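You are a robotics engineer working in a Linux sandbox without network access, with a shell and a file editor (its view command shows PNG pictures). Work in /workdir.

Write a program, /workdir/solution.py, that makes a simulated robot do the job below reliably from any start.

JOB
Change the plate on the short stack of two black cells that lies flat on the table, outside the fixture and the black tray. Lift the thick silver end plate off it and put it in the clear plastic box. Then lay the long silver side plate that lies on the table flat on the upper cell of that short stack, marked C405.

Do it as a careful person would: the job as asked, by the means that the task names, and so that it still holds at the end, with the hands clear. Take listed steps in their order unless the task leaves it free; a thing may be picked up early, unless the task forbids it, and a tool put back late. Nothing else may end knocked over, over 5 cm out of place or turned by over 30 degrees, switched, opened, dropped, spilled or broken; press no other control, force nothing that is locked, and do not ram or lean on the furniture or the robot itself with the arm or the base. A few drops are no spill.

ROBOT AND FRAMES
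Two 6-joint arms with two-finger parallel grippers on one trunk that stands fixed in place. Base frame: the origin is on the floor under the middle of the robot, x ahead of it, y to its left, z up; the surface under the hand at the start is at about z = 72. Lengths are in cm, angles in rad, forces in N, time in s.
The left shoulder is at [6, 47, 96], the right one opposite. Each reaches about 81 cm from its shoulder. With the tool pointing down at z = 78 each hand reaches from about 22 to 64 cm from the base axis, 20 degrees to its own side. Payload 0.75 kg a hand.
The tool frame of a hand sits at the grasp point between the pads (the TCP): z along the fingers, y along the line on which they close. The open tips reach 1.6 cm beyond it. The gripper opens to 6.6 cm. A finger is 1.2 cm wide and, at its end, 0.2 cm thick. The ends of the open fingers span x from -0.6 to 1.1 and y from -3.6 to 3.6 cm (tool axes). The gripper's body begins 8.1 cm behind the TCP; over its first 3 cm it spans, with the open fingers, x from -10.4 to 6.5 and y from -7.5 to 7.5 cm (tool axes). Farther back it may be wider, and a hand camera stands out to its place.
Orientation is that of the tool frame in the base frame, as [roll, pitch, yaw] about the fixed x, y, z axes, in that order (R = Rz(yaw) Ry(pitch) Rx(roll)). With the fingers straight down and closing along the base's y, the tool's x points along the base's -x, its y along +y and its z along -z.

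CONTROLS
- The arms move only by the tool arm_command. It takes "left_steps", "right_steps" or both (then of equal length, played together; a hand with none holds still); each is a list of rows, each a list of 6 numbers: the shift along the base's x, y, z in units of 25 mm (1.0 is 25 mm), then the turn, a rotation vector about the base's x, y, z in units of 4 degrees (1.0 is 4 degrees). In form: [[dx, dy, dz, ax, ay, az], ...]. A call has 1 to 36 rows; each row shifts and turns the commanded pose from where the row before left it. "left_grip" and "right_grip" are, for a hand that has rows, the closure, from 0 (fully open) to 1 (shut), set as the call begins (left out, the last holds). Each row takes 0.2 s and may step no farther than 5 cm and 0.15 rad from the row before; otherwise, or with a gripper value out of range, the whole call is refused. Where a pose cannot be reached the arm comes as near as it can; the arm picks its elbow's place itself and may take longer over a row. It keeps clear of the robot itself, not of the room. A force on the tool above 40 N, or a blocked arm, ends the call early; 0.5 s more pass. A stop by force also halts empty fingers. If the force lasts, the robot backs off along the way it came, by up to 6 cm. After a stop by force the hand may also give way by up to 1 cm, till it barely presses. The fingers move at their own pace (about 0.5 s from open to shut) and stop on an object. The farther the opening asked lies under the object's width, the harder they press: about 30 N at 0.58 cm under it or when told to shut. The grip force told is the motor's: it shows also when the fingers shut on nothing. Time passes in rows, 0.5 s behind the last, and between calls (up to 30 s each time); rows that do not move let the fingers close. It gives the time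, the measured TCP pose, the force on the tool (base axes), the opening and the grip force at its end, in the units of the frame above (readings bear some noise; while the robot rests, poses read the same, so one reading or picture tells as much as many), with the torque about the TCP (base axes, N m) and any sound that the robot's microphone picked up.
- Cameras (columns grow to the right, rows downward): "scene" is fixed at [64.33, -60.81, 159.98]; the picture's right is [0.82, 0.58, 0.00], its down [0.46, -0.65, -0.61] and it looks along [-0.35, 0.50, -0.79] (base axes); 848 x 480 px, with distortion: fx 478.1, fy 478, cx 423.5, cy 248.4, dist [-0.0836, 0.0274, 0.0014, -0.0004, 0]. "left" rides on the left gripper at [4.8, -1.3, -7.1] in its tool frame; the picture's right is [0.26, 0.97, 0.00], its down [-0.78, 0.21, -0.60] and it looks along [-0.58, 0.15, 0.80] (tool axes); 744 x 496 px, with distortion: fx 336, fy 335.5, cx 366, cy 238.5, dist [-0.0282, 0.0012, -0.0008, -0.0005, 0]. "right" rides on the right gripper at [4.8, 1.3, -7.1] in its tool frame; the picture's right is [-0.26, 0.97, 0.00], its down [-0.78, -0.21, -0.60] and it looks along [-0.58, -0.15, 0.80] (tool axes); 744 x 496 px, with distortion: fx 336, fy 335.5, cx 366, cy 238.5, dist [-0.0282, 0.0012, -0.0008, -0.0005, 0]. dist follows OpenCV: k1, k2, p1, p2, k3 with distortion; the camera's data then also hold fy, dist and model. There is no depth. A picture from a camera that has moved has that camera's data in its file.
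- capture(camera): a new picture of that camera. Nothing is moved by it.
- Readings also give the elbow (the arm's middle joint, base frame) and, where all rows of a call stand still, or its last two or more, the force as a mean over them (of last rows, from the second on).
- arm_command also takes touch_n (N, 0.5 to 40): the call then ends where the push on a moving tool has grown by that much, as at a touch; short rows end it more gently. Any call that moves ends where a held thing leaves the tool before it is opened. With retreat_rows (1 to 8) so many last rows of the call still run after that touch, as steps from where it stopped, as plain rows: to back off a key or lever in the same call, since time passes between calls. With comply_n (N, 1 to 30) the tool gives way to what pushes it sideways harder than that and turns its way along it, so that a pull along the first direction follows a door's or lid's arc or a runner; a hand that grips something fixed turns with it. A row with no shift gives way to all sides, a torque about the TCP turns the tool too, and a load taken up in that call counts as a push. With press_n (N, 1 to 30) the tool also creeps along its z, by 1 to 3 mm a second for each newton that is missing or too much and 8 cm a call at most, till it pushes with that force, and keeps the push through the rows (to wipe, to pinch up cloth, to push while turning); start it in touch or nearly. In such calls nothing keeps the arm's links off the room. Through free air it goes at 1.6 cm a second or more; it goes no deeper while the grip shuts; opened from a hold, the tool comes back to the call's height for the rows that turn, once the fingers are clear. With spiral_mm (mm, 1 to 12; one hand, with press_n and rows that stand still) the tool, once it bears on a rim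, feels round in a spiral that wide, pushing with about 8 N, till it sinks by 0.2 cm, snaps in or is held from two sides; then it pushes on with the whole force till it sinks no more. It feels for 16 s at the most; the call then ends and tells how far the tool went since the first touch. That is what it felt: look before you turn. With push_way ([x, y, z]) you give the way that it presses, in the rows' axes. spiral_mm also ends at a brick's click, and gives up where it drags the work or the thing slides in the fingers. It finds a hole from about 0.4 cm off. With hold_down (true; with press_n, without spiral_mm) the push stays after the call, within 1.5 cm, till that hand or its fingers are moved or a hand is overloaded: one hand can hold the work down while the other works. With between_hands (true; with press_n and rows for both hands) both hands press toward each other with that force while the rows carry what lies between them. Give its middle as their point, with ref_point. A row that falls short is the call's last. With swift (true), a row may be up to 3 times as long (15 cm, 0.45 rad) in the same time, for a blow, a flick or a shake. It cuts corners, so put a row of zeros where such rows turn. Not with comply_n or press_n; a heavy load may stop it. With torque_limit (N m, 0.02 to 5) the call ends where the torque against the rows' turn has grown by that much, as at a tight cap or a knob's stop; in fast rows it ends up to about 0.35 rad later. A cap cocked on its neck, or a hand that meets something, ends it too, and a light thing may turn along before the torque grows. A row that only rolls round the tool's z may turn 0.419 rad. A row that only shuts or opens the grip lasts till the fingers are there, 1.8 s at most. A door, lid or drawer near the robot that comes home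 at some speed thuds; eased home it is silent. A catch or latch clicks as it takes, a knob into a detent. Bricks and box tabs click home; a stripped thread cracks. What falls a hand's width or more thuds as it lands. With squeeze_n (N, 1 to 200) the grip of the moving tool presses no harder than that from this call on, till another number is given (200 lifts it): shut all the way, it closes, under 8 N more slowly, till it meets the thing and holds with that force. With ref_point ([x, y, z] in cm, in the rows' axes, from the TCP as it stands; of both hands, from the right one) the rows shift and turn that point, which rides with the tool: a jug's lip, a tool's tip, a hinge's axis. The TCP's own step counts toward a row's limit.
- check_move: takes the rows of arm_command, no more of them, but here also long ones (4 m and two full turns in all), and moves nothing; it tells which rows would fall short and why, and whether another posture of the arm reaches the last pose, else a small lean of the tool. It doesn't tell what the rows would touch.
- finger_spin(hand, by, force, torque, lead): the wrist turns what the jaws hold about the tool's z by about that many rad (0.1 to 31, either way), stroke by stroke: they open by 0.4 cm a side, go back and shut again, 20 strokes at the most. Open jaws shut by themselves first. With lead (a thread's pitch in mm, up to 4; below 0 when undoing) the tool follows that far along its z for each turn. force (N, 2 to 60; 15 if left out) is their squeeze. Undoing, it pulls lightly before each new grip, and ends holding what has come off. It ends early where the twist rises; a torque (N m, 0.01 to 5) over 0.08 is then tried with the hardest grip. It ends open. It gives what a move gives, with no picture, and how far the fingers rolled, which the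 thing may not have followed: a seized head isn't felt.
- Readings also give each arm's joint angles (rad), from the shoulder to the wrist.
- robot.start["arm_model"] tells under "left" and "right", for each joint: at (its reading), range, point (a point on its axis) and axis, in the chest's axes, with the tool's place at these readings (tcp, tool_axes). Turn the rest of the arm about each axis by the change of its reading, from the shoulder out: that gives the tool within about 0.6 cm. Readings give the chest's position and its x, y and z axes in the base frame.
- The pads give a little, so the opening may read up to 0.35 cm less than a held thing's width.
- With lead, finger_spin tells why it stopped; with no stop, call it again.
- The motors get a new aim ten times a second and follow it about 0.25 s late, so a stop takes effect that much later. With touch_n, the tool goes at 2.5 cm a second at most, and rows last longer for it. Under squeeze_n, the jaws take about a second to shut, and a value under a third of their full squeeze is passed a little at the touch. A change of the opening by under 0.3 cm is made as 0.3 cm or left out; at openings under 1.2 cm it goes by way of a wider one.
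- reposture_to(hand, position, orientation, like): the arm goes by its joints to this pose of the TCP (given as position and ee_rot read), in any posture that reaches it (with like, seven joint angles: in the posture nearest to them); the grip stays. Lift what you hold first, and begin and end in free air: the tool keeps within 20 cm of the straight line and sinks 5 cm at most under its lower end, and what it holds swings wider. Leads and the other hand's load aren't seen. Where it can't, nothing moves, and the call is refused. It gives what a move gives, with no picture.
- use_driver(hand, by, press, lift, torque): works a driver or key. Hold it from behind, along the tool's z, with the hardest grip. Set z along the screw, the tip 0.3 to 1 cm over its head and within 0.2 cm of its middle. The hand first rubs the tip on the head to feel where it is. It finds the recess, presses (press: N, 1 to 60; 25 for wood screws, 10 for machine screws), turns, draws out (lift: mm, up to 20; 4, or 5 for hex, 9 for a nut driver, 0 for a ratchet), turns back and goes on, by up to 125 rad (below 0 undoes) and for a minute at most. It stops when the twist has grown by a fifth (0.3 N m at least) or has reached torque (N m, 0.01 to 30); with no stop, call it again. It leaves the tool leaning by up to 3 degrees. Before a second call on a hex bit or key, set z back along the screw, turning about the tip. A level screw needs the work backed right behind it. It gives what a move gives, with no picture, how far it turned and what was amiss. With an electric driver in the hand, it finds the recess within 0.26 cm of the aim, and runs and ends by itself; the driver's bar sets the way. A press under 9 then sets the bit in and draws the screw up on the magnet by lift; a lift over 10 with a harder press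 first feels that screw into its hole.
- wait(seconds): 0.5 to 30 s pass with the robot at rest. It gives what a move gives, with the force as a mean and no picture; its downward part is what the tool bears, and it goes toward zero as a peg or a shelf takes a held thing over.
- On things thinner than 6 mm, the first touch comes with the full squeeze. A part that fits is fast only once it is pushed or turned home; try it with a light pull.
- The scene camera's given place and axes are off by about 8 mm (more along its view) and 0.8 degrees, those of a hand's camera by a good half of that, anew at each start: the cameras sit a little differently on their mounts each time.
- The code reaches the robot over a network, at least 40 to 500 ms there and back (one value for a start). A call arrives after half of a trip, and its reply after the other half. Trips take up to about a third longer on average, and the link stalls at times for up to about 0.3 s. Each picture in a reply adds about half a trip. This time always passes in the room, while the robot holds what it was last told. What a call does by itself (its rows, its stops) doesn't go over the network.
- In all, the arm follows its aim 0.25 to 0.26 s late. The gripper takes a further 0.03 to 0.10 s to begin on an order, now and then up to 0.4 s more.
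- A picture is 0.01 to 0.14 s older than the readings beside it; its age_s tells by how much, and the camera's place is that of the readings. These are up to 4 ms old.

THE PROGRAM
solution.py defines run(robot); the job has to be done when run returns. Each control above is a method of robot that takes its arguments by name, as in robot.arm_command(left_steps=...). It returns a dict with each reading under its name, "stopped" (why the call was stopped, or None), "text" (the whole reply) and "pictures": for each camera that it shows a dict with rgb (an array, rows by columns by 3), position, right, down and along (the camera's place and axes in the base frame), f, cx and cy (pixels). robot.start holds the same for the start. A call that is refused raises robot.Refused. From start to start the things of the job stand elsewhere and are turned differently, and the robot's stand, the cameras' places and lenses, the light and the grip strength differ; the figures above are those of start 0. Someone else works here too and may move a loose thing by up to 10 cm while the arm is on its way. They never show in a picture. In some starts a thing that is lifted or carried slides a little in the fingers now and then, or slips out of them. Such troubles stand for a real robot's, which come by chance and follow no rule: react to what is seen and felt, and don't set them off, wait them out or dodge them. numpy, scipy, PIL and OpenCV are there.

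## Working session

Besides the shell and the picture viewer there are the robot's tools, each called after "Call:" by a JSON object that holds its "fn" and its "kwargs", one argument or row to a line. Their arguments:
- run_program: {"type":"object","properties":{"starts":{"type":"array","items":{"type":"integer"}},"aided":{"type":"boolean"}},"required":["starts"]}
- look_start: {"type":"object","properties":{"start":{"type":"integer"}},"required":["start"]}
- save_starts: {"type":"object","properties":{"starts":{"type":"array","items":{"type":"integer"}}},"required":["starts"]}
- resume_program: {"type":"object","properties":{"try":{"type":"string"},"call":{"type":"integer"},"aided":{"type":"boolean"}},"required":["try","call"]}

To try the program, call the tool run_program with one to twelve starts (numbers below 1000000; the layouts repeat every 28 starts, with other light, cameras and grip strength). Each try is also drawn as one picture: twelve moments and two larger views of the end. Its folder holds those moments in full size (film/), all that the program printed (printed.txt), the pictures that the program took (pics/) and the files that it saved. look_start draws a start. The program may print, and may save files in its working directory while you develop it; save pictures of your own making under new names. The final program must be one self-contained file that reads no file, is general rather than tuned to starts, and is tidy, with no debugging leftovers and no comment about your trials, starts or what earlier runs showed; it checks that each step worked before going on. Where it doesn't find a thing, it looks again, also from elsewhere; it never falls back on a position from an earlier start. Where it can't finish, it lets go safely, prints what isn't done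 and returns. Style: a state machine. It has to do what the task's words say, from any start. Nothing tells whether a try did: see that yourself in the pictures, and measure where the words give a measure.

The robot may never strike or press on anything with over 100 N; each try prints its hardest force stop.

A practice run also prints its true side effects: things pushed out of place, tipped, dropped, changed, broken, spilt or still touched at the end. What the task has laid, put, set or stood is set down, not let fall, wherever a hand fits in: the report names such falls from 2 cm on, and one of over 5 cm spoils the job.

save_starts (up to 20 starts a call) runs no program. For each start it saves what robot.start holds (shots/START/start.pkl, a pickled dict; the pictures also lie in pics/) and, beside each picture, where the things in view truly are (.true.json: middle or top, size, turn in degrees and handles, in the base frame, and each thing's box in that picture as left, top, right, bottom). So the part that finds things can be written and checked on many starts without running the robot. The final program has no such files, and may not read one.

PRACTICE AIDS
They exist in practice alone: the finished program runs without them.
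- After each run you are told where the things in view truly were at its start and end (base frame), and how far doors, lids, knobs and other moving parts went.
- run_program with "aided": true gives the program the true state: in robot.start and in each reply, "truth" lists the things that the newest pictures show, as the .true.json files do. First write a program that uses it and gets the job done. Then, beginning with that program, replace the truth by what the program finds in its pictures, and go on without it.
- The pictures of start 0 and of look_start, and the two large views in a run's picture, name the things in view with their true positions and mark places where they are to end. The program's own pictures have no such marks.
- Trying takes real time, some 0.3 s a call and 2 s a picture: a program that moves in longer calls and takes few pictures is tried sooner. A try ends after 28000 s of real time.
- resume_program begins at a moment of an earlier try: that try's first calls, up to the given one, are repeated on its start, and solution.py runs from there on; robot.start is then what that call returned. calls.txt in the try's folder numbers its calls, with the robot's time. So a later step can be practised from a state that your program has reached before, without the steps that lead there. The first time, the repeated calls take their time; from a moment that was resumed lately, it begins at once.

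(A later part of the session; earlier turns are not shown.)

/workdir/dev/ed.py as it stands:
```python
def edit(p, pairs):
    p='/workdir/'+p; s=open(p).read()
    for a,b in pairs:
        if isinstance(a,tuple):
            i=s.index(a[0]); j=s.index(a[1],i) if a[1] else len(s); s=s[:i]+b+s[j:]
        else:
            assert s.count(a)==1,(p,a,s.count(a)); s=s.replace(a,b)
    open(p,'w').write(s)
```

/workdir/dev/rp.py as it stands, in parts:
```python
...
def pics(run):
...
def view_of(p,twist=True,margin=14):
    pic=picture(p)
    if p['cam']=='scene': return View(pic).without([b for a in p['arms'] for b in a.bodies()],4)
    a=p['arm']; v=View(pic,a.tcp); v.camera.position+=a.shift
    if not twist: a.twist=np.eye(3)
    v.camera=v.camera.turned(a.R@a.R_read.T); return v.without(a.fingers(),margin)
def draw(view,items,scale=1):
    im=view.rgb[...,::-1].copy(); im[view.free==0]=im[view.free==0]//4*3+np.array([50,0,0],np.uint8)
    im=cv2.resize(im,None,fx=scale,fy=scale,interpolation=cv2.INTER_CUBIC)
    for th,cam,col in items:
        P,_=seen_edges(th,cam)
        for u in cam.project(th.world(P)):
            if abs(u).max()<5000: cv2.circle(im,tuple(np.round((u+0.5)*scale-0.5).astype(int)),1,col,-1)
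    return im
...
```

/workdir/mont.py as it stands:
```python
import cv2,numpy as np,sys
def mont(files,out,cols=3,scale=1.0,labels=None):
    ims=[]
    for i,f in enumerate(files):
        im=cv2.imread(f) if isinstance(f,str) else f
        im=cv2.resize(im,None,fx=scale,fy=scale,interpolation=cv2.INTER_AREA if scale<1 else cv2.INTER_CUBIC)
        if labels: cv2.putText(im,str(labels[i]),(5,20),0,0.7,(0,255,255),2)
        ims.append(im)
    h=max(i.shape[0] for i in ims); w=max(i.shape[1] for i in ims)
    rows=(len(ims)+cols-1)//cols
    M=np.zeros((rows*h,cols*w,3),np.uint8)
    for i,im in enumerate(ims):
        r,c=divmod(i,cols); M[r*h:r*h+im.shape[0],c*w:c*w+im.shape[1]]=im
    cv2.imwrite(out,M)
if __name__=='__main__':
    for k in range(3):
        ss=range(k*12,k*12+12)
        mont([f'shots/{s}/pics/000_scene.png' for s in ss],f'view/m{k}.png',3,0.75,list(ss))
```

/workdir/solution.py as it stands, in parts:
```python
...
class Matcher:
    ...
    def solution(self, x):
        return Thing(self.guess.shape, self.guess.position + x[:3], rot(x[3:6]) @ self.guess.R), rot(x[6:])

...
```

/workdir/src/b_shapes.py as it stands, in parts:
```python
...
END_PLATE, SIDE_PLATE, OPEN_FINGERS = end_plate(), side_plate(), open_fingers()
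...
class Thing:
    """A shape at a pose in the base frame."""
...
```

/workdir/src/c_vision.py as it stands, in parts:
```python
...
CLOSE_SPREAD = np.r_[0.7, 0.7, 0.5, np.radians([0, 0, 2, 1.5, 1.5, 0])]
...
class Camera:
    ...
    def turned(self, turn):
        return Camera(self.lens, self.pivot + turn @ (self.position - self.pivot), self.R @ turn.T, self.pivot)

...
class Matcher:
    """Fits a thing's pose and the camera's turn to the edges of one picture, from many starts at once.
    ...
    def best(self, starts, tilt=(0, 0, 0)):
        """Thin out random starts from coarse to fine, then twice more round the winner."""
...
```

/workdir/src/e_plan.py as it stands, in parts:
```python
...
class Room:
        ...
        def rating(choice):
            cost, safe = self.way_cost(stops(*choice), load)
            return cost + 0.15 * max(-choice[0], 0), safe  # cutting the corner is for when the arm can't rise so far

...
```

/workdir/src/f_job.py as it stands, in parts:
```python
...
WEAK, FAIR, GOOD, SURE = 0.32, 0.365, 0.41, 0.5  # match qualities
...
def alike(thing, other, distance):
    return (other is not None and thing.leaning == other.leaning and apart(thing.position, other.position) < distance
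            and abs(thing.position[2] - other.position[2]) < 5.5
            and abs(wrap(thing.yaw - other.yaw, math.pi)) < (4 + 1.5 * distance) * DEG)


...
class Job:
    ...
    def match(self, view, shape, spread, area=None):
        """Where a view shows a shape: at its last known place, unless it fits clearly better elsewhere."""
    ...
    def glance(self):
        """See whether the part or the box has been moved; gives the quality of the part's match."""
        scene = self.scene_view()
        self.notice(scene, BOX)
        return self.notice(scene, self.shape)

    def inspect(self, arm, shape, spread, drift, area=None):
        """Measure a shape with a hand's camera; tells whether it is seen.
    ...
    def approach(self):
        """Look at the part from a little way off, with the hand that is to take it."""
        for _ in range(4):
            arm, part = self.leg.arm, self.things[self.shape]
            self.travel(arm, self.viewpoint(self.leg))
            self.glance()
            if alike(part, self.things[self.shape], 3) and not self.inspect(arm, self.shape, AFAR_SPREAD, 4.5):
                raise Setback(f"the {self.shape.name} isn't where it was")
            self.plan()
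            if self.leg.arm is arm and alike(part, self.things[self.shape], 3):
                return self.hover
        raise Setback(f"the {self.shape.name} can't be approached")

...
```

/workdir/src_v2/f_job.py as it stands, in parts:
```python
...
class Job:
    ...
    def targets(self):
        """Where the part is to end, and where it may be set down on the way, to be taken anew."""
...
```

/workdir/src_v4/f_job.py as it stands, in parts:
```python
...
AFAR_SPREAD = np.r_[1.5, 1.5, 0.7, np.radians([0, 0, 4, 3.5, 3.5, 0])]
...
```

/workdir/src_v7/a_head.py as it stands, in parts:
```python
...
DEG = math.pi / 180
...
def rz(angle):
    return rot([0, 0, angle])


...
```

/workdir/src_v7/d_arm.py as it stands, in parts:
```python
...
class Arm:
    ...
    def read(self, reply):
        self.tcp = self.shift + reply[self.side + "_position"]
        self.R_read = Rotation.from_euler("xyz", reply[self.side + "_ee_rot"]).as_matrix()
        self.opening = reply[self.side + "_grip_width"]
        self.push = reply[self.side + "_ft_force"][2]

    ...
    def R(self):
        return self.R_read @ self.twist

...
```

```bash
cd /workdir; cat dev/rp.py dev/st.py; sed -n 76,125p runs/039_start73/diag.txt | cut -c1-160
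```

```text
import sys,json,time,pickle,glob; sys.path.insert(0,'/workdir')
for f in sorted(glob.glob('/workdir/src/*.py')): exec(compile(open(f).read(),f,'exec'))
from mont import mont
np.set_printoptions(suppress=True,precision=2,linewidth=220)
_s=open('/workdir/dev/diag.py').read(); exec(_s[_s.index('def truth_things'):_s.index('class Spy')])
class Fake:
    def __init__(s,start): s.start=start
def load(run):
    _,start,L=pickle.load(open(glob.glob(f'/workdir/runs/{run}*/log.pkl')[0] if '/' not in run else run,'rb')); return start,L
def pics(run):
    start,L=load(run); out=[]; T=truth_things(start.get('truth'))
    for e in L:
        if e[0]!='pic': continue
        _,cam,pic,truth,arms,state,things,shift,shape=e[:9]
        pic=dict(pic); T=dict(T); T.update(truth_things(truth))
        A=[Arm(Fake(start),s) for s in('left','right')]
        for a,x in zip(A,arms): a.tcp,a.R_read,a.twist,a.opening=x[:4]; a.shift=x[4] if len(x)>4 else np.zeros(3); a.shoulder=a.shoulder+a.shift
        out.append(dict(cam=cam,pic=pic,T=T,arms=A,state=state,things=things,grip=shift,shape=shape,arm=A[cam=='right'],n=len(out)+1,run=run))
    return out
def picture(p):
    pic=dict(p['pic']); pic['rgb']=cv2.imdecode(pic['rgb'],1); return pic
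def view_of(p,twist=True,margin=14):
    pic=picture(p)
    if p['cam']=='scene': return View(pic).without([b for a in p['arms'] for b in a.bodies()],4)
    a=p['arm']; v=View(pic,a.tcp); v.camera.position+=a.shift
    if not twist: a.twist=np.eye(3)
    v.camera=v.camera.turned(a.R@a.R_read.T); return v.without(a.fingers(),margin)
def draw(view,items,scale=1):
    im=view.rgb[...,::-1].copy(); im[view.free==0]=im[view.free==0]//4*3+np.array([50,0,0],np.uint8)
    im=cv2.resize(im,None,fx=scale,fy=scale,interpolation=cv2.INTER_CUBIC)
    for th,cam,col in items:
        P,_=seen_edges(th,cam)
        for u in cam.project(th.world(P)):
            if abs(u).max()<5000: cv2.circle(im,tuple(np.round((u+0.5)*scale-0.5).astype(int)),1,col,-1)
    return im
SH={s.name:s for s in(END_PLATE,SIDE_PLATE,BOX,STACK)}
def cmds(run,a=0,b=999):
    start,L=load(run); A={s:Arm(Fake(start),s) for s in('left','right')}
    for i,e in enumerate(L):
        if e[0]=='cmd' and a<=i+1<=b:
            s=e[1]; r=e[4]; arm=A[s]; arm.read(r); p=arm.pose; P=arm.posture(p)
            print(i+1,s[0],e[3],'d',e[2][:3]*2.5,'p',p[:3],(p[3:]/DEG).round(0),'reach %.1f bend %.0f'%(P.reach,P.wrist_bend/DEG),'F',r[s+'_ft_force'],'w',r[s+'_grip_width'],(r['stopped'] or '')[:22])
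exec(open('/workdir/dev/rp.py').read())
def state(run,upto=None):
    """A Job as it stood after log entry `upto` (things from the following picture's record, or the last)."""
    start,L=load(run); job=Job(Fake(start)); upto=upto or len(L)
    P=[e for e in L[:upto+1] if e[0]=='pic'][-1]
    for a,x in zip(job.arms,P[4]): a.twist=x[2]; a.shift=x[4]; a.shoulder=a.shoulder+a.shift; a.read(start)
    for e in L[:upto]:
        if e[0]=='cmd': job.arms[e[1]=='right'].read(e[4])
    job.things={SH[n]:Thing(SH[n],p,rz(y)) for n,(p,y) in P[6].items()}; job.shape=SH.get(P[8])
    job.button=job.things[STACK].position+[-2.9,49.8,8]
    return job
def ps(p): return f'{p[:3].round(1)} {(np.r_[wrap(p[3]), p[4:]] / DEG).round()}'
    shift [-0.3  2.   1.6] twist [ 7.4 -5.6  1.4] REJECTED
Setback: the side plate isn't under the hand.
[recover] call 76 t 229
[survey] call 76 t 229
    #18 end plate q0.43 s1.00 err [-0.6  1.4 -0.3] -0
    #18 stack q0.54 s1.00 err [-0.7  1.1  0.1] 1
    #18 box q0.65 s0.94 err [-0.5  1.3  0.5] 1
    #18 side plate q0.71 s1.00 err [-0.8  1.3  1.1] -0
[choose] call 79 t 240
    plan left c4.2 carry grip [-0.4  5.3] pick [51.9 22.5 72.2] [-93.  15.   0.] place [35.  16.4 72.2] [-150.   15.    0.] reach [49.9 42.2]
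[approach] call 79 t 240
    #19 box q0.65 s0.94 err [-0.5  1.3  0.5] 1
    #19 side plate q0.69 s0.85 err [-0.8  1.4  1.1] -0
    mount q0.71 [-1.08 -0.11  0.36]
    #20 side plate q0.61 s0.82 err [-0.8  1.9  1.8] -2
    shift [-0.5  1.5 -0.2] twist [ 1.1 -1.7  0.9] 
[hover] call 83 t 254
    mount q0.79 [-1.09 -0.11  0.39]
    #21 side plate q0.50 s0.41 err [-0.6  1.4 -0.2] -1
    shift [-0.6  1.5  0. ] twist [ 0.  -1.2  0.4] 
[grasp] call 86 t 271
    lowered: off [ 0.2 -0.  -0.1] [-0.4  0.1  0.7]
    shut 0.15
    #22 box q0.65 s0.94 err [-0.5  1.3  0.5] 1
    #22 side plate q0.69 s0.61 err [-0.8  1.4  1.4] -0
    route ['[35.3 20.4 76.6] [90. 15.  0.]'] 4 from [52.3 22.4 74.1] [-93.  15.   0.] R 51.9
[lift] call 96 t 289
[carry] call 98 t 298
[aim] call 102 t 314
    shift [-1.   1.6  0. ] twist [ 0.  -1.2  0.4] 
    load q0.70 err [-0.8  1.2  0.7] -0 true tilt 3
    #23 stack q0.54 s1.00 err [-0.6  1.   0. ] 1
    route ['[35.3 20.4 76.6] [90. 15.  0.]'] 2 from [36.8 20.5 82.4] [90. 15.  1.] R 46.3
[set_down] call 103 t 314
    lowered: off [ 0.2 -0.2  0.2] [ 0.1 -0.5 -0.4]
[survey] call 114 t 336
    #24 end plate q0.42 s1.00 err [-0.6  1.4 -0.3] 0
    #24 stack q0.55 s1.00 err [-0.7  1.1  0.1] 0
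    #24 box q0.65 s0.93 err [-0.5  1.3  0.5] 1
    #24 side plate q0.71 s1.00 err [-0.8  1.3  1.3] 0
[choose] call 117 t 346
    plan left c1.1 carry grip [-1.6  5.3] pick [35.3 21.6 72.2] [-90.  45.  -0.] place [51.2  3.4 81.2] [-5. 45.  0.] reach [33.7 54.4]
[approach] call 117 t 346
    #25 box q0.66 s0.93 err [-0.5  1.3  0.5] 1
    #25 side plate q0.74 s0.63 err [-0.8  1.2  1.3] 1
    mount q0.70 [-1.09 -0.16  0.44]
    #26 side plate q0.72 s0.85 err [-0.7  1.6  0.2] 1
    shift [-1.2  1.3 -0.2] twist [ 1.1 -1.5  0.8] 
[hover] call 121 t 359
    mount q0.71 [-1.05 -0.17  0.48]
```

```bash
cd /workdir; cat > dev/q1.py <<'E'
exec(open('/workdir/dev/rp.py').read())
P=pics('039_start73'); ims=[]
for n in (16,21):
    p=P[n-1]; v=view_of(p); a=p['arm']; v.camera.position+=a.R@np.array([-1.05,-0.15,0.4])
    k=Thing(SIDE_PLATE,p['things']['side plate'][0],rz(p['things']['side plate'][1]))
    m=Matcher(v,k,CLOSE_SPREAD).best(3000); print(n,m.quality,m.share,m.thing.position-k.position,cv2.Rodrigues(m.turn)[0].ravel()/DEG)
    ims.append(draw(v,[(k,v.camera,(0,255,0)),(m.thing,v.camera.turned(m.turn),(0,0,255))]))
cv2.imwrite('/workdir/tmp_a.png',np.hstack(ims))
E
python3 dev/q1.py
```

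```text
16 0.3111886141592996 0.4523809523809524 [ 0.65 -0.66 -1.03] [-2.91 -2.96  0.  ]
21 0.35079855170131713 0.4763779527559055 [-0.18 -1.63  0.26] [ 2.5  -2.73 -0.  ]
```

View /workdir/tmp_a.png

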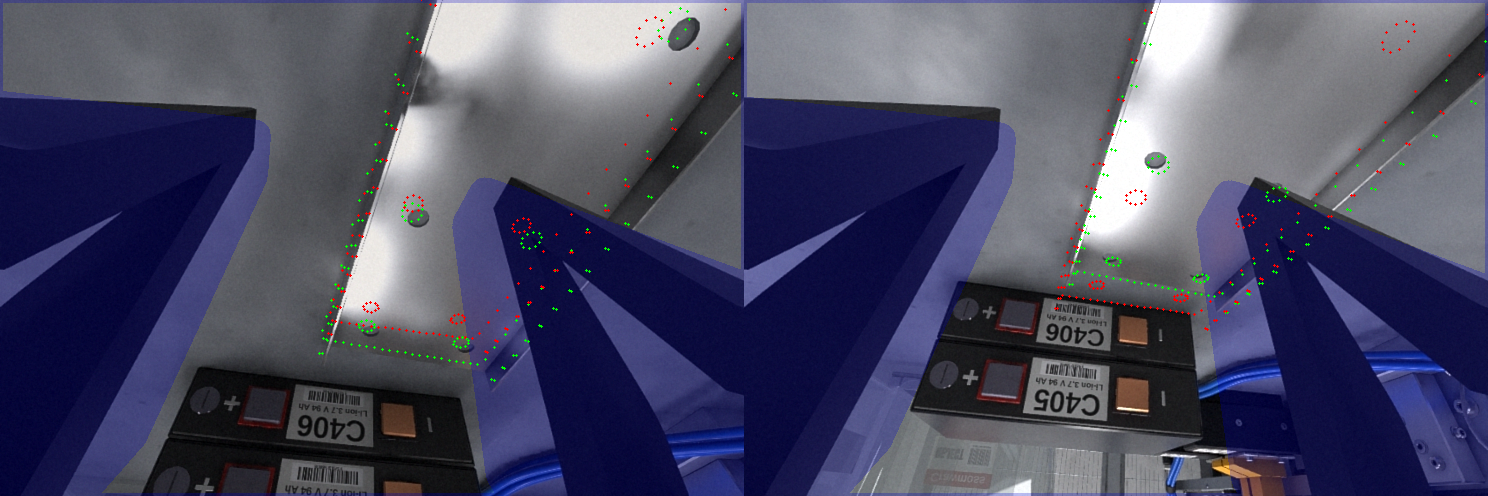

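```bash
cd /workdir; cat > dev/q2.py <<'E'
import re,glob,numpy as np
rows=[]
for f in sorted(glob.glob('/workdir/runs/03[0-9]_*/diag.txt')):
    st=None; last={}; cur=None; arm=None
    L=open(f).read().split('\n')
    for i,l in enumerate(L):
        m=re.match(r'\[(\w+)\]',l)
        if m: st=m.group(1)
        m=re.match(r'\s+plan (left|right)',l)
        if m: arm=m.group(1)
        m=re.match(r'\s+#(\d+) (end plate|side plate) q([\d.]+) s([\d.]+) (.*)',l)
        if m: cur=m
        m=re.match(r'\s+shift \[(.*?)\] twist \[(.*?)\] ?(\w*)',l)
        if m:
            s=np.array(m.group(1).split(),float); t=np.array(m.group(2).split(),float)
            if st=='hover' and 'x' in last and cur and L[i-1].lstrip().startswith('#'):
                rows.append((f.split('/')[-2],cur.group(1),cur.group(2),float(cur.group(3)),float(cur.group(4)),s-last['x'][0],np.linalg.norm(t-last['x'][1]),m.group(3)))
            last['x']=(s,t)
        if st=='hover' and 'NONE' in l: print(f.split('/')[-2],l)
for sh in ('end plate','side plate'):
    R=[r for r in rows if r[2]==sh]
    print(sh,len(R),'q pct',np.percentile([r[3] for r in R],[2,10,50]),'turn pct',np.percentile([r[6] for r in R],[50,90,95,99]).round(1))
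    for r in R:
        if r[3]<0.46 or r[6]>3.5 or np.linalg.norm(r[5])>1.5: print('  ',r[0],r[1],r[3],r[4],r[5].round(1),round(r[6],1),r[7])
E
python3 dev/q2.py
```

```text
030_start23     #33 side plate NONE q0.38
031_start36     #6 end plate NONE q0.37
031_start36     #10 end plate NONE q0.38
031_start37     #9 end plate NONE q0.39
031_start39     #17 side plate NONE q0.39
031_start39     #21 side plate NONE q0.41
031_start39     #25 side plate NONE q0.39
031_start39     #30 side plate NONE q0.39
032_start40     #21 end plate NONE q0.37
032_start48     #15 side plate NONE q0.21
032_start51     #21 side plate NONE q0.31
033_start55     #15 side plate NONE q0.16
033_start59     #29 side plate NONE q0.30
033_start61     #23 end plate NONE q0.39
035_start55     #64 end plate NONE q0.36
035_start55     #70 end plate NONE q0.35
035_start63     #20 side plate NONE q0.36
037_start55     #38 end plate NONE q0.35
037_start55     #49 end plate NONE q0.36
037_start55     #55 end plate NONE q0.34
037_start55     #71 end plate NONE q0.36
end plate 179 q pct [0.4   0.468 0.55 ] turn pct [0.9 2.9 3.4 4.1]
   030_start18 4 0.43 0.4 [ 0.5  0.3 -1.4] 3.3 
   030_start19 16 0.63 0.44 [0.9 0.7 0.6] 3.8 
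   030_start2 5 0.57 0.48 [ 0.  -0.3  0.4] 4.4 
   030_start21 5 0.44 0.4 [-0.4  0.1  0. ] 0.8 
   031_start28 4 0.41 0.4 [ 0.1  0.1 -0.5] 0.6 
   031_start28 15 0.42 0.4 [ 0.1 -0.1 -0.1] 0.6 
   031_start34 5 0.53 0.4 [0.  0.6 0.2] 3.6 
   031_start36 5 0.41 0.4 [-1.2  0.2 -0.4] 0.9 
   032_start43 5 0.44 0.4 [ 0.1  0.4 -0.1] 1.1 
   032_start44 14 0.45 0.4 [ 0.1  0.2 -0.2] 0.7 
   032_start46 5 0.4 0.4 [-0.6 -0.3  0. ] 2.3 
   033_start53 5 0.4 0.4 [-1.2  0.2 -0.7] 1.3 
   033_start53 6 0.51 0.4 [ 1.7  0.2 -0.9] 2.7 
   033_start54 4 0.56 0.47 [-0.7  0.9  0.2] 3.7 
   033_start56 5 0.44 0.4 [ 0.3  0.3 -0.3] 1.8 
   033_start59 4 0.39 0.4 [ 0.   0.3 -1.3] 2.9 
   033_start60 5 0.42 0.4 [ 0.7  0.7 -0.9] 2.7 
   033_start60 11 0.53 0.47 [-0.6  1.4  0. ] 4.5 
   033_start61 22 0.37 0.43 [1.9 0.2 0. ] 0.5 
   035_start62 5 0.59 0.42 [-0.3  0.1  0.3] 3.6 
   035_start62 10 0.59 0.41 [0.2 0.4 0.4] 4.0 
   039_start72 20 0.48 0.61 [ 0.  -1.9 -1.3] 3.9 
   039_start72 21 0.44 0.51 [0.1 0.3 0.2] 1.7 
   039_start73 5 0.37 0.4 [-0.7  0.5  0.3] 1.0 
   039_start75 4 0.59 0.7 [-0.7 -0.9  0.1] 3.7 
side plate 184 q pct [0.4232 0.49   0.57  ] turn pct [1.3 3.7 5.  6.1]
   030_start2 17 0.64 0.4 [-0.7 -1.5  0.6] 4.7 
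   030_start22 20 0.43 0.4 [0.3 1.8 0.1] 3.7 
   030_start23 22 0.52 0.4 [ 0.1 -0.2  1.1] 3.5 
   030_start23 32 0.44 0.4 [0.3 2.4 0.5] 4.9 
   030_start23 38 0.62 0.41 [ 0.5 -0.1 -0.8] 7.2 
   031_start30 15 0.61 0.44 [-0.9 -1.8  0.1] 5.0 
   031_start31 28 0.54 0.4 [ 1.8 -0.1  0.5] 3.9 
   031_start35 18 0.56 0.55 [ 0.9 -0.4  0.2] 3.7 
   031_start38 15 0.66 0.43 [-0.7 -1.2  0.2] 4.9 
   031_start39 29 0.41 0.4 [-2.1  0.5  0.8] 5.0 
   031_start39 34 0.48 0.4 [ 0.3  1.3 -0.2] 5.4 
   032_start40 42 0.54 0.4 [1.  0.2 1.1] 2.6 
   032_start40 48 0.52 0.4 [ 1.1 -0.1  1.2] 1.6 
   032_start40 54 0.57 0.4 [ 1.1 -0.2  1.3] 1.9 
   032_start40 60 0.57 0.4 [ 1.1 -0.3  1.5] 2.1 
   032_start42 16 0.6 0.4 [-1.4  0.3 -0.7] 2.2 
   032_start43 16 0.56 0.4 [-1.1  0.7 -0.3] 4.7 
   033_start56 16 0.61 0.4 [0.6 0.9 0.2] 3.5 
   033_start57 27 0.49 0.4 [-1.2 -1.5  0.5] 1.4 
   033_start58 37 0.57 0.43 [-0.8 -1.5  0. ] 5.1 
   033_start59 33 0.57 0.4 [1.2 1.8 0.7] 5.9 
   033_start63 59 0.45 0.4 [ 0.  -0.1  0.3] 0.8 
   033_start63 63 0.44 0.4 [-0.1 -0.2  0.3] 1.0 
   035_start58 16 0.57 0.46 [-0.6 -1.5  0.6] 5.1 
   035_start63 18 0.47 0.42 [-0.4 -1.3  1.5] 3.0 
   035_start63 19 0.4 0.52 [ 1.3 -2.1 -0.2] 2.7 
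   035_start64 17 0.46 0.4 [-0.   0.1  1.3] 3.6 
   035_start66 15 0.56 0.49 [-0.5 -1.4  0.4] 5.4 
   035_start66 21 0.55 0.49 [-0.4 -1.2  0.5] 5.2 
   035_start67 16 0.59 0.4 [0.4 1.4 0.3] 5.3 
   035_start69 15 0.55 0.4 [-0.8  0.4 -0.4] 3.8 
   035_start70 10 0.66 0.4 [-1.4  0.3 -0.7] 2.9 
   038_start55 44 0.67 0.4 [ 0.  -1.2  0.6] 3.9 
   039_start71 32 0.46 0.4 [-1.1  1.1 -0.8] 3.3 
   039_start73 16 0.41 0.44 [0.1 0.5 1.6] 7.5 
   039_start73 17 0.41 0.49 [0. 0. 0.] 0.0 REJECTED
   039_start78 31 0.48 0.4 [ 0.7  1.5 -0.4] 2.9 
```

```bash
cd /workdir; cp -r src src_v8; python3 - <<'E'
exec(open('/workdir/dev/ed.py').read())
edit('src/f_job.py',[("""            self.glance()
            if alike(part, self.things[self.shape], 3) and not self.inspect(arm, self.shape, AFAR_SPREAD, 4.5):
""","""            drift = 7 if self.glance() > GOOD else 4.5  # a part that is seen to lie still accounts for none of it
            if alike(part, self.things[self.shape], 3) and not self.inspect(arm, self.shape, AFAR_SPREAD, drift):
""")])
E
./build.sh final; awk 'length>120{print FILENAME": "FNR}' solution.py; python3 -m pyflakes solution.py 2>&1 | head
python3 - <<'E'
import ast,re
s=open('/workdir/solution.py').read(); t=ast.parse(s)
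names=set()
for n in ast.walk(t):
    if isinstance(n,(ast.FunctionDef,ast.ClassDef)): names.add(n.name)
for n in t.body:
    if isinstance(n,ast.Assign):
        for x in ast.walk(n.targets[0]):
            if isinstance(x,ast.Name): names.add(x.id)
    if isinstance(n,(ast.Import,ast.ImportFrom)):
        for a in n.names: names.add(a.asname or a.name)
print([n for n in names if len(re.findall(r'\b'+n+r'\b',s))<2])
print(re.findall(r'(?i).*\b(?:truth|trial|earlier|open\(|pickle|debug).*',s))
E
```

```text
1512 solution.py
python3.13: No module named pyflakes
[]
['            for trial in [best[:i] + (value,) + best[i + 1:] for value in values]:', '                if rating(trial)[0] < rating(best)[0] - 0.02:', '                    best = trial']
```

```bash
cd /workdir; python3 - <<'E'
exec(open('/workdir/dev/ed.py').read())
edit('src/f_job.py',[("  # a part that is seen to lie still accounts for none of it","  # if the part lies still, any difference is the arm's")])
edit('src/e_plan.py',[("for trial in [best","for varied in [best"),("if rating(trial)[0]","if rating(varied)[0]"),("best = trial","best = varied")])
E
./build.sh final; awk 'length>120{print FILENAME": "FNR}' solution.py; grep -c diag solution.py; tail -5 solution.py; md5sum solution.py
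```

```text
1512 solution.py
2
            print("Not done: the side plate isn't laid on the stack.")


def run(robot):
    Job(robot).run()
83f048ee2ca8edbe908cc46ebeabecd0  solution.py
```

Call:
{"fn": "run_program", "kwargs": {
  "starts": [82,83,84,85,86,87,88,89,90,91,92,93],
  "aided": false
}}

```text
start 82: the program ran to its end; ended at 354 s after 137 calls; force stops 1, the hardest at 40 N; side effects: none; picture: runs/040_start82/film.png
truly, at the start (base frame, cm): end plate middle [54.8, -8.0, 82.0], turned -90.0 degrees; reject box middle [38.0, -30.0, 80.1], turned 0.0 degrees; side plate middle [45.5, 13.3, 72.8], turned 13.0 degrees; battery cell middle [53.0, -7.8, 78.7], turned 0.0 degrees
truly, at the end (base frame, cm): end plate middle [38.2, -29.6, 73.4], turned 1.0 degrees; reject box middle [38.0, -30.0, 80.1], turned 0.0 degrees; side plate middle [52.9, -8.1, 81.8], turned -13.0 degrees; battery cell middle [53.0, -7.8, 78.7], turned 0.0 degrees
truly, parts that move: blue reset button slides from 0 (shut) to 4 (open) mm: -0 at the start, -0 to -0 on the way, -0 at the end; console power switch turns from 0 (shut) to 90 (open) degrees: 90 at the start, 90 to 90 on the way, 90 at the end; red stop button slides from 0 (shut) to 8 (open) mm: 0 at the start, 0 to 0 on the way, 0 at the end; rear clamp switch turns from 0 (shut) to 90 (open) degrees: 0 at the start, 0 to 0 on the way, 0 at the end; front clamp switch turns from 0 (shut) to 90 (open) degrees: 0 at the start, 0 to 0 on the way, 0 at the end; side clamp switch turns from 0 (shut) to 90 (open) degrees: 0 at the start, 0 to 0 on the way, 0 at the end; tall yellow clamp slides from 0 (shut) to 20 (open) mm: 0 at the start, 0 to 0 on the way, 0 at the end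; short yellow clamp slides from 0 (shut) to 20 (open) mm: 0 at the start, 0 to 0 on the way, 0 at the end
Setback: the part slipped out of the fingers.
Setback: the fingers missed the side plate.
The end plate is in the box and the side plate lies on the stack.

start 83: the program ran to its end; ended at 341 s after 112 calls; force stops 0; side effects: none; picture: runs/040_start83/film.png
truly, at the start (base frame, cm): end plate middle [49.8, -3.0, 82.0], turned -90.0 degrees; reject box middle [34.9, -28.8, 80.1], turned 4.0 degrees; side plate middle [30.4, 33.6, 72.8], turned -82.0 degrees; battery cell middle [48.0, -2.8, 78.7], turned 0.0 degrees; battery cell middle [48.0, -2.8, 74.2], turned 0.0 degrees; red stop button middle [45.1, 46.9, 79.1], slid to 0.0 (shut 0.0, open 0.8)
truly, at the end (base frame, cm): end plate middle [34.8, -28.5, 73.4], turned -176.0 degrees; reject box middle [34.9, -28.8, 80.1], turned 4.0 degrees; side plate middle [47.7, -2.7, 81.8], turned -4.0 degrees; battery cell middle [48.0, -2.8, 78.7], turned 0.0 degrees
truly, parts that move: red stop button slides from 0 (shut) to 8 (open) mm: 0 at the start, 0 to 0 on the way, 0 at the end; tall yellow clamp slides from 0 (shut) to 20 (open) mm: 0 at the start, 0 to 0 on the way, 0 at the end; short yellow clamp slides from 0 (shut) to 20 (open) mm: 0 at the start, 0 to 0 on the way, 0 at the end; near black pusher slides from 0 (shut) to 20 (open) mm: 0 at the start, 0 to 0 on the way, 0 at the end; far black pusher slides from 0 (shut) to 12 (open) mm: 0 at the start, 0 to 0 on the way, 0 at the end; rear clamp switch turns from 0 (shut) to 90 (open) degrees: 0 at the start, 0 to 0 on the way, 0 at the end; front clamp switch turns from 0 (shut) to 90 (open) degrees: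 0 at the start, 0 to 0 on the way, 0 at the end; side clamp switch turns from 0 (shut) to 90 (open) degrees: 0 at the start, 0 to 0 on the way, 0 at the end
Setback: the side plate isn't under the hand.
Setback: the side plate isn't where it was.
Setback: the side plate isn't where it was.
The end plate is in the box and the side plate lies on the stack.

start 84: the program ran to its end; ended at 385 s after 152 calls; force stops 0; side effects: none; picture: runs/040_start84/film.png
truly, at the start (base frame, cm): end plate middle [54.8, -8.0, 82.0], turned -90.0 degrees; reject box middle [38.0, -30.0, 80.1], turned 0.0 degrees; side plate middle [34.0, 21.1, 72.8], turned 88.0 degrees; battery cell middle [53.0, -7.8, 78.7], turned 0.0 degrees; battery cell middle [53.0, -7.8, 74.2], turned 0.0 degrees
truly, at the end (base frame, cm): end plate middle [38.4, -30.4, 73.4], turned 1.0 degrees; reject box middle [38.0, -30.0, 80.1], turned 0.0 degrees; side plate middle [53.0, -8.1, 81.8], turned 6.0 degrees; battery cell middle [53.0, -7.8, 78.7], turned 0.0 degrees
truly, parts that move: red stop button slides from 0 (shut) to 8 (open) mm: 0 at the start, 0 to 0 on the way, 0 at the end; front clamp switch turns from 0 (shut) to 90 (open) degrees: 0 at the start, 0 to 0 on the way, 0 at the end; side clamp switch turns from 0 (shut) to 90 (open) degrees: 0 at the start, 0 to 0 on the way, 0 at the end; blue reset button slides from 0 (shut) to 4 (open) mm: -0 at the start, -0 to -0 on the way, -0 at the end; console power switch turns from 0 (shut) to 90 (open) degrees: 90 at the start, 90 to 90 on the way, 90 at the end; rear clamp switch turns from 0 (shut) to 90 (open) degrees: 0 at the start, 0 to 0 on the way, 0 at the end; tall yellow clamp slides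 from 0 (shut) to 20 (open) mm: 0 at the start, 0 to 0 on the way, 0 at the end; short yellow clamp slides from 0 (shut) to 20 (open) mm: 0 at the start, 0 to 0 on the way, 0 at the end
Setback: the part slipped out of the fingers.
The end plate is in the box and the side plate lies on the stack.

start 85: the program ran to its end; ended at 468 s after 174 calls; force stops 1, the hardest at 40 N; side effects: end plate was dropped, not set down; end plate was let fall 24 cm into its place; picture: runs/040_start85/film.png
truly, at the start (base frame, cm): end plate middle [59.8, -3.0, 82.0], turned -90.0 degrees; reject box middle [38.5, -29.2, 80.1], turned -8.0 degrees; side plate middle [50.8, 22.9, 72.8], turned 130.0 degrees; battery cell middle [58.0, -2.8, 78.7], turned 0.0 degrees; battery cell middle [58.0, -2.8, 74.2], turned 0.0 degrees
truly, at the end (base frame, cm): end plate middle [38.3, -29.9, 73.4], turned 172.0 degrees; reject box middle [38.5, -29.2, 80.1], turned -8.0 degrees; side plate middle [57.7, -3.2, 81.8], turned -1.0 degrees; battery cell middle [58.0, -2.8, 78.7], turned 0.0 degrees
truly, parts that move: tall yellow clamp slides from 0 (shut) to 20 (open) mm: 0 at the start, 0 to 0 on the way, 0 at the end; red stop button slides from 0 (shut) to 8 (open) mm: 0 at the start, 0 to 0 on the way, 0 at the end; short yellow clamp slides from 0 (shut) to 20 (open) mm: 0 at the start, 0 to 0 on the way, 0 at the end; near black pusher slides from 0 (shut) to 20 (open) mm: 0 at the start, 0 to 0 on the way, 0 at the end; rear clamp switch turns from 0 (shut) to 90 (open) degrees: 0 at the start, 0 to 0 on the way, 0 at the end; front clamp switch turns from 0 (shut) to 90 (open) degrees: 0 at the start, 0 to 0 on the way, 0 at the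 end; side clamp switch turns from 0 (shut) to 90 (open) degrees: 0 at the start, 0 to 0 on the way, 0 at the end; blue reset button slides from 0 (shut) to 4 (open) mm: -0 at the start, -0 to -0 on the way, -0 at the end
Setback: the part slipped out of the fingers.
Setback: the part slipped out of the fingers.
The end plate is in the box and the side plate lies on the stack.
Not done as asked: the end plate slipped and fell into its place instead of being set down.

start 86: the program ran to its end; ended at 282 s after 119 calls; force stops 0; side effects: none; picture: runs/040_start86/film.png
truly, at the start (base frame, cm): end plate middle [59.8, -3.0, 82.0], turned -90.0 degrees; reject box middle [43.0, -25.0, 80.1], turned 0.0 degrees; side plate middle [49.6, 14.7, 72.8], turned 21.0 degrees; battery cell middle [58.0, -2.8, 78.7], turned 0.0 degrees
truly, at the end (base frame, cm): end plate middle [46.0, -26.0, 73.4], turned 179.0 degrees; reject box middle [43.0, -25.0, 80.1], turned 0.0 degrees; side plate middle [57.7, -2.8, 81.8], turned -13.0 degrees; battery cell middle [58.0, -2.8, 78.7], turned 0.0 degrees
truly, parts that move: side clamp switch turns from 0 (shut) to 90 (open) degrees: 0 at the start, 0 to 0 on the way, 0 at the end; blue reset button slides from 0 (shut) to 4 (open) mm: -0 at the start, -0 to -0 on the way, -0 at the end; console power switch turns from 0 (shut) to 90 (open) degrees: 90 at the start, 90 to 90 on the way, 90 at the end; red stop button slides from 0 (shut) to 8 (open) mm: 0 at the start, 0 to 0 on the way, 0 at the end; rear clamp switch turns from 0 (shut) to 90 (open) degrees: 0 at the start, 0 to 0 on the way, 0 at the end; front clamp switch turns from 0 (shut) to 90 (open) degrees: 0 at the start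, 0 to 0 on the way, 0 at the end; tall yellow clamp slides from 0 (shut) to 20 (open) mm: 0 at the start, 0 to 0 on the way, 0 at the end; short yellow clamp slides from 0 (shut) to 20 (open) mm: 0 at the start, 0 to 0 on the way, 0 at the end
Setback: the side plate met something on the way down.
The end plate is in the box and the side plate lies on the stack.

start 87: the program ran to its end; ended at 788 s after 312 calls; force stops 0; side effects: none; picture: runs/040_start87/film.png
truly, at the start (base frame, cm): end plate middle [59.8, 2.0, 82.0], turned -90.0 degrees; reject box middle [43.0, -20.0, 80.1], turned 0.0 degrees; side plate middle [51.3, 34.5, 72.8], turned 178.0 degrees; battery cell middle [58.0, 2.2, 78.7], turned 0.0 degrees
truly, at the end (base frame, cm): end plate middle [43.9, -19.9, 73.4], turned 0.0 degrees; reject box middle [43.0, -20.0, 80.1], turned 0.0 degrees; side plate middle [58.2, 1.3, 81.8], turned -7.0 degrees; battery cell middle [58.0, 2.2, 78.7], turned 0.0 degrees
truly, parts that move: red stop button slides from 0 (shut) to 8 (open) mm: 0 at the start, 0 to 0 on the way, 0 at the end; tall yellow clamp slides from 0 (shut) to 20 (open) mm: 0 at the start, 0 to 0 on the way, 0 at the end; short yellow clamp slides from 0 (shut) to 20 (open) mm: 0 at the start, 0 to 0 on the way, 0 at the end; near black pusher slides from 0 (shut) to 20 (open) mm: 0 at the start, 0 to 0 on the way, 0 at the end; rear clamp switch turns from 0 (shut) to 90 (open) degrees: 0 at the start, 0 to 0 on the way, 0 at the end; front clamp switch turns from 0 (shut) to 90 (open) degrees: 0 at the start, 0 to 0 on the way, 0 at the end; side clamp switch turns from 0 (shut) to 90 (open) degrees: 0 at the start, 0 to 0 on the way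, 0 at the end; blue reset button slides from 0 (shut) to 4 (open) mm: -0 at the start, -0 to -0 on the way, -0 at the end
Setback: the end plate isn't under the hand.
Setback: the part slipped out of the fingers.
Setback: the part slipped out of the fingers.
Setback: the part slipped out of the fingers.
Setback: the side plate met something on the way down.
The end plate is in the box and the side plate lies on the stack.

start 88: the program ran to its end; ended at 309 s after 113 calls; force stops 0; side effects: none; picture: runs/040_start88/film.png
truly, at the start (base frame, cm): end plate middle [54.8, -3.0, 82.0], turned -90.0 degrees; reject box middle [38.0, -25.0, 80.1], turned 0.0 degrees; side plate middle [54.1, 15.3, 72.8], turned 3.0 degrees; battery cell middle [53.0, -2.8, 78.7], turned 0.0 degrees; battery cell middle [53.0, -2.8, 74.2], turned 0.0 degrees
truly, at the end (base frame, cm): end plate middle [37.9, -24.7, 73.4], turned 2.0 degrees; reject box middle [38.0, -25.0, 80.1], turned 0.0 degrees; side plate middle [53.3, -3.2, 81.8], turned -4.0 degrees; battery cell middle [53.0, -2.8, 78.7], turned 0.0 degrees
truly, parts that move: front clamp switch turns from 0 (shut) to 90 (open) degrees: 0 at the start, 0 to 0 on the way, 0 at the end; side clamp switch turns from 0 (shut) to 90 (open) degrees: 0 at the start, 0 to 0 on the way, 0 at the end; blue reset button slides from 0 (shut) to 4 (open) mm: -0 at the start, -0 to -0 on the way, -0 at the end; console power switch turns from 0 (shut) to 90 (open) degrees: 90 at the start, 90 to 90 on the way, 90 at the end; red stop button slides from 0 (shut) to 8 (open) mm: 0 at the start, 0 to 0 on the way, 0 at the end; rear clamp switch turns from 0 (shut) to 90 (open) degrees: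 0 at the start, 0 to 0 on the way, 0 at the end; tall yellow clamp slides from 0 (shut) to 20 (open) mm: 0 at the start, 0 to 0 on the way, 0 at the end; short yellow clamp slides from 0 (shut) to 20 (open) mm: 0 at the start, 0 to 0 on the way, 0 at the end
The end plate is in the box and the side plate lies on the stack.

start 89: the program ran to its end; ended at 247 s after 102 calls; force stops 0; side effects: none; picture: runs/040_start89/film.png
truly, at the start (base frame, cm): end plate middle [59.8, -3.0, 82.0], turned -90.0 degrees; reject box middle [34.8, -26.6, 80.1], turned -89.0 degrees; side plate middle [37.8, 24.3, 72.8], turned -103.0 degrees; battery cell middle [58.0, -2.8, 78.7], turned 0.0 degrees
truly, at the end (base frame, cm): end plate middle [34.5, -25.0, 73.4], turned -87.0 degrees; reject box middle [34.8, -26.6, 80.1], turned -89.0 degrees; side plate middle [58.5, -2.2, 81.8], turned 171.0 degrees; battery cell middle [58.0, -2.8, 78.7], turned 0.0 degrees
truly, parts that move: front clamp switch turns from 0 (shut) to 90 (open) degrees: 0 at the start, 0 to 0 on the way, 0 at the end; red stop button slides from 0 (shut) to 8 (open) mm: 0 at the start, 0 to 0 on the way, 0 at the end; rear clamp switch turns from 0 (shut) to 90 (open) degrees: 0 at the start, 0 to 0 on the way, 0 at the end; side clamp switch turns from 0 (shut) to 90 (open) degrees: 0 at the start, 0 to 0 on the way, 0 at the end; tall yellow clamp slides from 0 (shut) to 20 (open) mm: 0 at the start, 0 to 0 on the way, 0 at the end; short yellow clamp slides from 0 (shut) to 20 (open) mm: 0 at the start, 0 to 0 on the way, 0 at the end; near black pusher slides from 0 (shut) to 20 (open) mm: 0 at the start, 0 to 0 on the way, 0 at the end
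The end plate is in the box and the side plate lies on the stack.

start 90: the program ran to its end; ended at 404 s after 160 calls; force stops 0; side effects: none; picture: runs/040_start90/film.png
truly, at the start (base frame, cm): end plate middle [59.7, -8.0, 82.0], turned -90.0 degrees; reject box middle [43.0, -30.0, 80.1], turned 0.0 degrees; side plate middle [39.1, 17.2, 72.8], turned -122.0 degrees; battery cell middle [58.0, -7.8, 78.7], turned 0.0 degrees; battery cell middle [58.0, -7.8, 74.2], turned 0.0 degrees
truly, at the end (base frame, cm): end plate middle [45.5, -30.9, 73.4], turned -179.0 degrees; reject box middle [43.0, -30.0, 80.1], turned 0.0 degrees; side plate middle [58.0, -8.7, 81.8], turned -170.0 degrees; battery cell middle [58.0, -7.8, 78.7], turned 0.0 degrees
truly, parts that move: red stop button slides from 0 (shut) to 8 (open) mm: 0 at the start, 0 to 0 on the way, 0 at the end; rear clamp switch turns from 0 (shut) to 90 (open) degrees: 0 at the start, 0 to 0 on the way, 0 at the end; front clamp switch turns from 0 (shut) to 90 (open) degrees: 0 at the start, 0 to 0 on the way, 0 at the end; side clamp switch turns from 0 (shut) to 90 (open) degrees: 0 at the start, 0 to 0 on the way, 0 at the end; blue reset button slides from 0 (shut) to 4 (open) mm: -0 at the start, -0 to -0 on the way, -0 at the end; tall yellow clamp slides from 0 (shut) to 20 (open) mm: 0 at the start, 0 to 0 on the way, 0 at the end; short yellow clamp slides from 0 (shut) to 20 (open) mm: 0 at the start, 0 to 0 on the way, 0 at the end; near black pusher slides from 0 (shut) to 20 (open) mm: 0 at the start, 0 to 0 on the way, 0 at the end
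Setback: the side plate isn't under the hand.
The end plate is in the box and the side plate lies on the stack.

start 91: the program ran to its end; ended at 379 s after 141 calls; force stops 0; side effects: none; picture: runs/040_start91/film.png
truly, at the start (base frame, cm): end plate middle [54.8, -8.0, 82.0], turned -90.0 degrees; reject box middle [38.0, -30.0, 80.1], turned 0.0 degrees; side plate middle [37.3, 14.3, 72.8], turned 127.0 degrees; battery cell middle [53.0, -7.8, 78.7], turned 0.0 degrees; battery cell middle [53.0, -7.8, 74.2], turned 0.0 degrees
truly, at the end (base frame, cm): end plate middle [39.5, -29.9, 73.4], turned 177.0 degrees; reject box middle [38.0, -30.0, 80.1], turned 0.0 degrees; side plate middle [53.0, -8.8, 81.8], turned 6.0 degrees; battery cell middle [53.0, -7.8, 78.7], turned 0.0 degrees
truly, parts that move: red stop button slides from 0 (shut) to 8 (open) mm: 0 at the start, 0 to 0 on the way, 0 at the end; rear clamp switch turns from 0 (shut) to 90 (open) degrees: 0 at the start, 0 to 0 on the way, 0 at the end; front clamp switch turns from 0 (shut) to 90 (open) degrees: 0 at the start, 0 to 0 on the way, 0 at the end; side clamp switch turns from 0 (shut) to 90 (open) degrees: 0 at the start, 0 to 0 on the way, 0 at the end; blue reset button slides from 0 (shut) to 4 (open) mm: -0 at the start, -0 to -0 on the way, -0 at the end; tall yellow clamp slides from 0 (shut) to 20 (open) mm: 0 at the start, 0 to 0 on the way, 0 at the end; short yellow clamp slides from 0 (shut) to 20 (open) mm: 0 at the start, 0 to 0 on the way, 0 at the end; near black pusher slides from 0 (shut) to 20 (open) mm: 0 at the start, 0 to 0 on the way, 0 at the end
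The end plate is in the box and the side plate lies on the stack.

start 92: the program ran to its end; ended at 327 s after 123 calls; force stops 0; side effects: none; picture: runs/040_start92/film.png
truly, at the start (base frame, cm): end plate middle [54.8, -8.0, 82.0], turned -90.0 degrees; reject box middle [38.0, -30.0, 80.1], turned 0.0 degrees; side plate middle [48.5, 23.9, 72.8], turned 137.0 degrees; battery cell middle [53.0, -7.8, 78.7], turned 0.0 degrees; battery cell middle [53.0, -7.8, 74.2], turned 0.0 degrees
truly, at the end (base frame, cm): end plate middle [37.9, -30.0, 73.4], turned 1.0 degrees; reject box middle [38.0, -30.0, 80.1], turned 0.0 degrees; side plate middle [53.4, -8.1, 81.8], turned -180.0 degrees; battery cell middle [53.0, -7.8, 78.7], turned 0.0 degrees
truly, parts that move: tall yellow clamp slides from 0 (shut) to 20 (open) mm: 0 at the start, 0 to 0 on the way, 0 at the end; short yellow clamp slides from 0 (shut) to 20 (open) mm: 0 at the start, 0 to 0 on the way, 0 at the end; near black pusher slides from 0 (shut) to 20 (open) mm: 0 at the start, 0 to 0 on the way, 0 at the end; red stop button slides from 0 (shut) to 8 (open) mm: 0 at the start, 0 to 0 on the way, 0 at the end; rear clamp switch turns from 0 (shut) to 90 (open) degrees: 0 at the start, 0 to 0 on the way, 0 at the end; front clamp switch turns from 0 (shut) to 90 (open) degrees: 0 at the start, 0 to 0 on the way, 0 at the end; side clamp switch turns from 0 (shut) to 90 (open) degrees: 0 at the start, 0 to 0 on the way, 0 at the end; blue reset button slides from 0 (shut) to 4 (open) mm: -0 at the start, -0 to -0 on the way, -0 at the end
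The end plate is in the box and the side plate lies on the stack.

start 93: the program ran to its end; ended at 437 s after 174 calls; force stops 0; side effects: none; picture: runs/040_start93/film.png
truly, at the start (base frame, cm): end plate middle [54.8, -3.0, 82.0], turned -90.0 degrees; reject box middle [38.0, -25.0, 80.1], turned 0.0 degrees; side plate middle [35.4, 29.7, 72.8], turned 153.0 degrees; battery cell middle [53.0, -2.8, 78.7], turned 0.0 degrees; battery cell middle [53.0, -2.8, 74.2], turned 0.0 degrees
truly, at the end (base frame, cm): end plate middle [38.2, -23.3, 73.4], turned -177.0 degrees; reject box middle [38.0, -25.0, 80.1], turned 0.0 degrees; side plate middle [53.3, -3.0, 81.8], turned 177.0 degrees; battery cell middle [53.0, -2.8, 78.7], turned 0.0 degrees
truly, parts that move: front clamp switch turns from 0 (shut) to 90 (open) degrees: 0 at the start, 0 to 0 on the way, 0 at the end; side clamp switch turns from 0 (shut) to 90 (open) degrees: 0 at the start, 0 to 0 on the way, 0 at the end; blue reset button slides from 0 (shut) to 4 (open) mm: -0 at the start, -0 to -0 on the way, -0 at the end; console power switch turns from 0 (shut) to 90 (open) degrees: 90 at the start, 90 to 90 on the way, 90 at the end; red stop button slides from 0 (shut) to 8 (open) mm: 0 at the start, 0 to 0 on the way, 0 at the end; rear clamp switch turns from 0 (shut) to 90 (open) degrees: 0 at the start, 0 to 0 on the way, 0 at the end; tall yellow clamp slides from 0 (shut) to 20 (open) mm: 0 at the start, 0 to 0 on the way, 0 at the end; short yellow clamp slides from 0 (shut) to 20 (open) mm: 0 at the start, 0 to 0 on the way, 0 at the end
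Setback: the part slipped out of the fingers.
Setback: the side plate isn't under the hand.
The end plate is in the box and the side plate lies on the stack.
```

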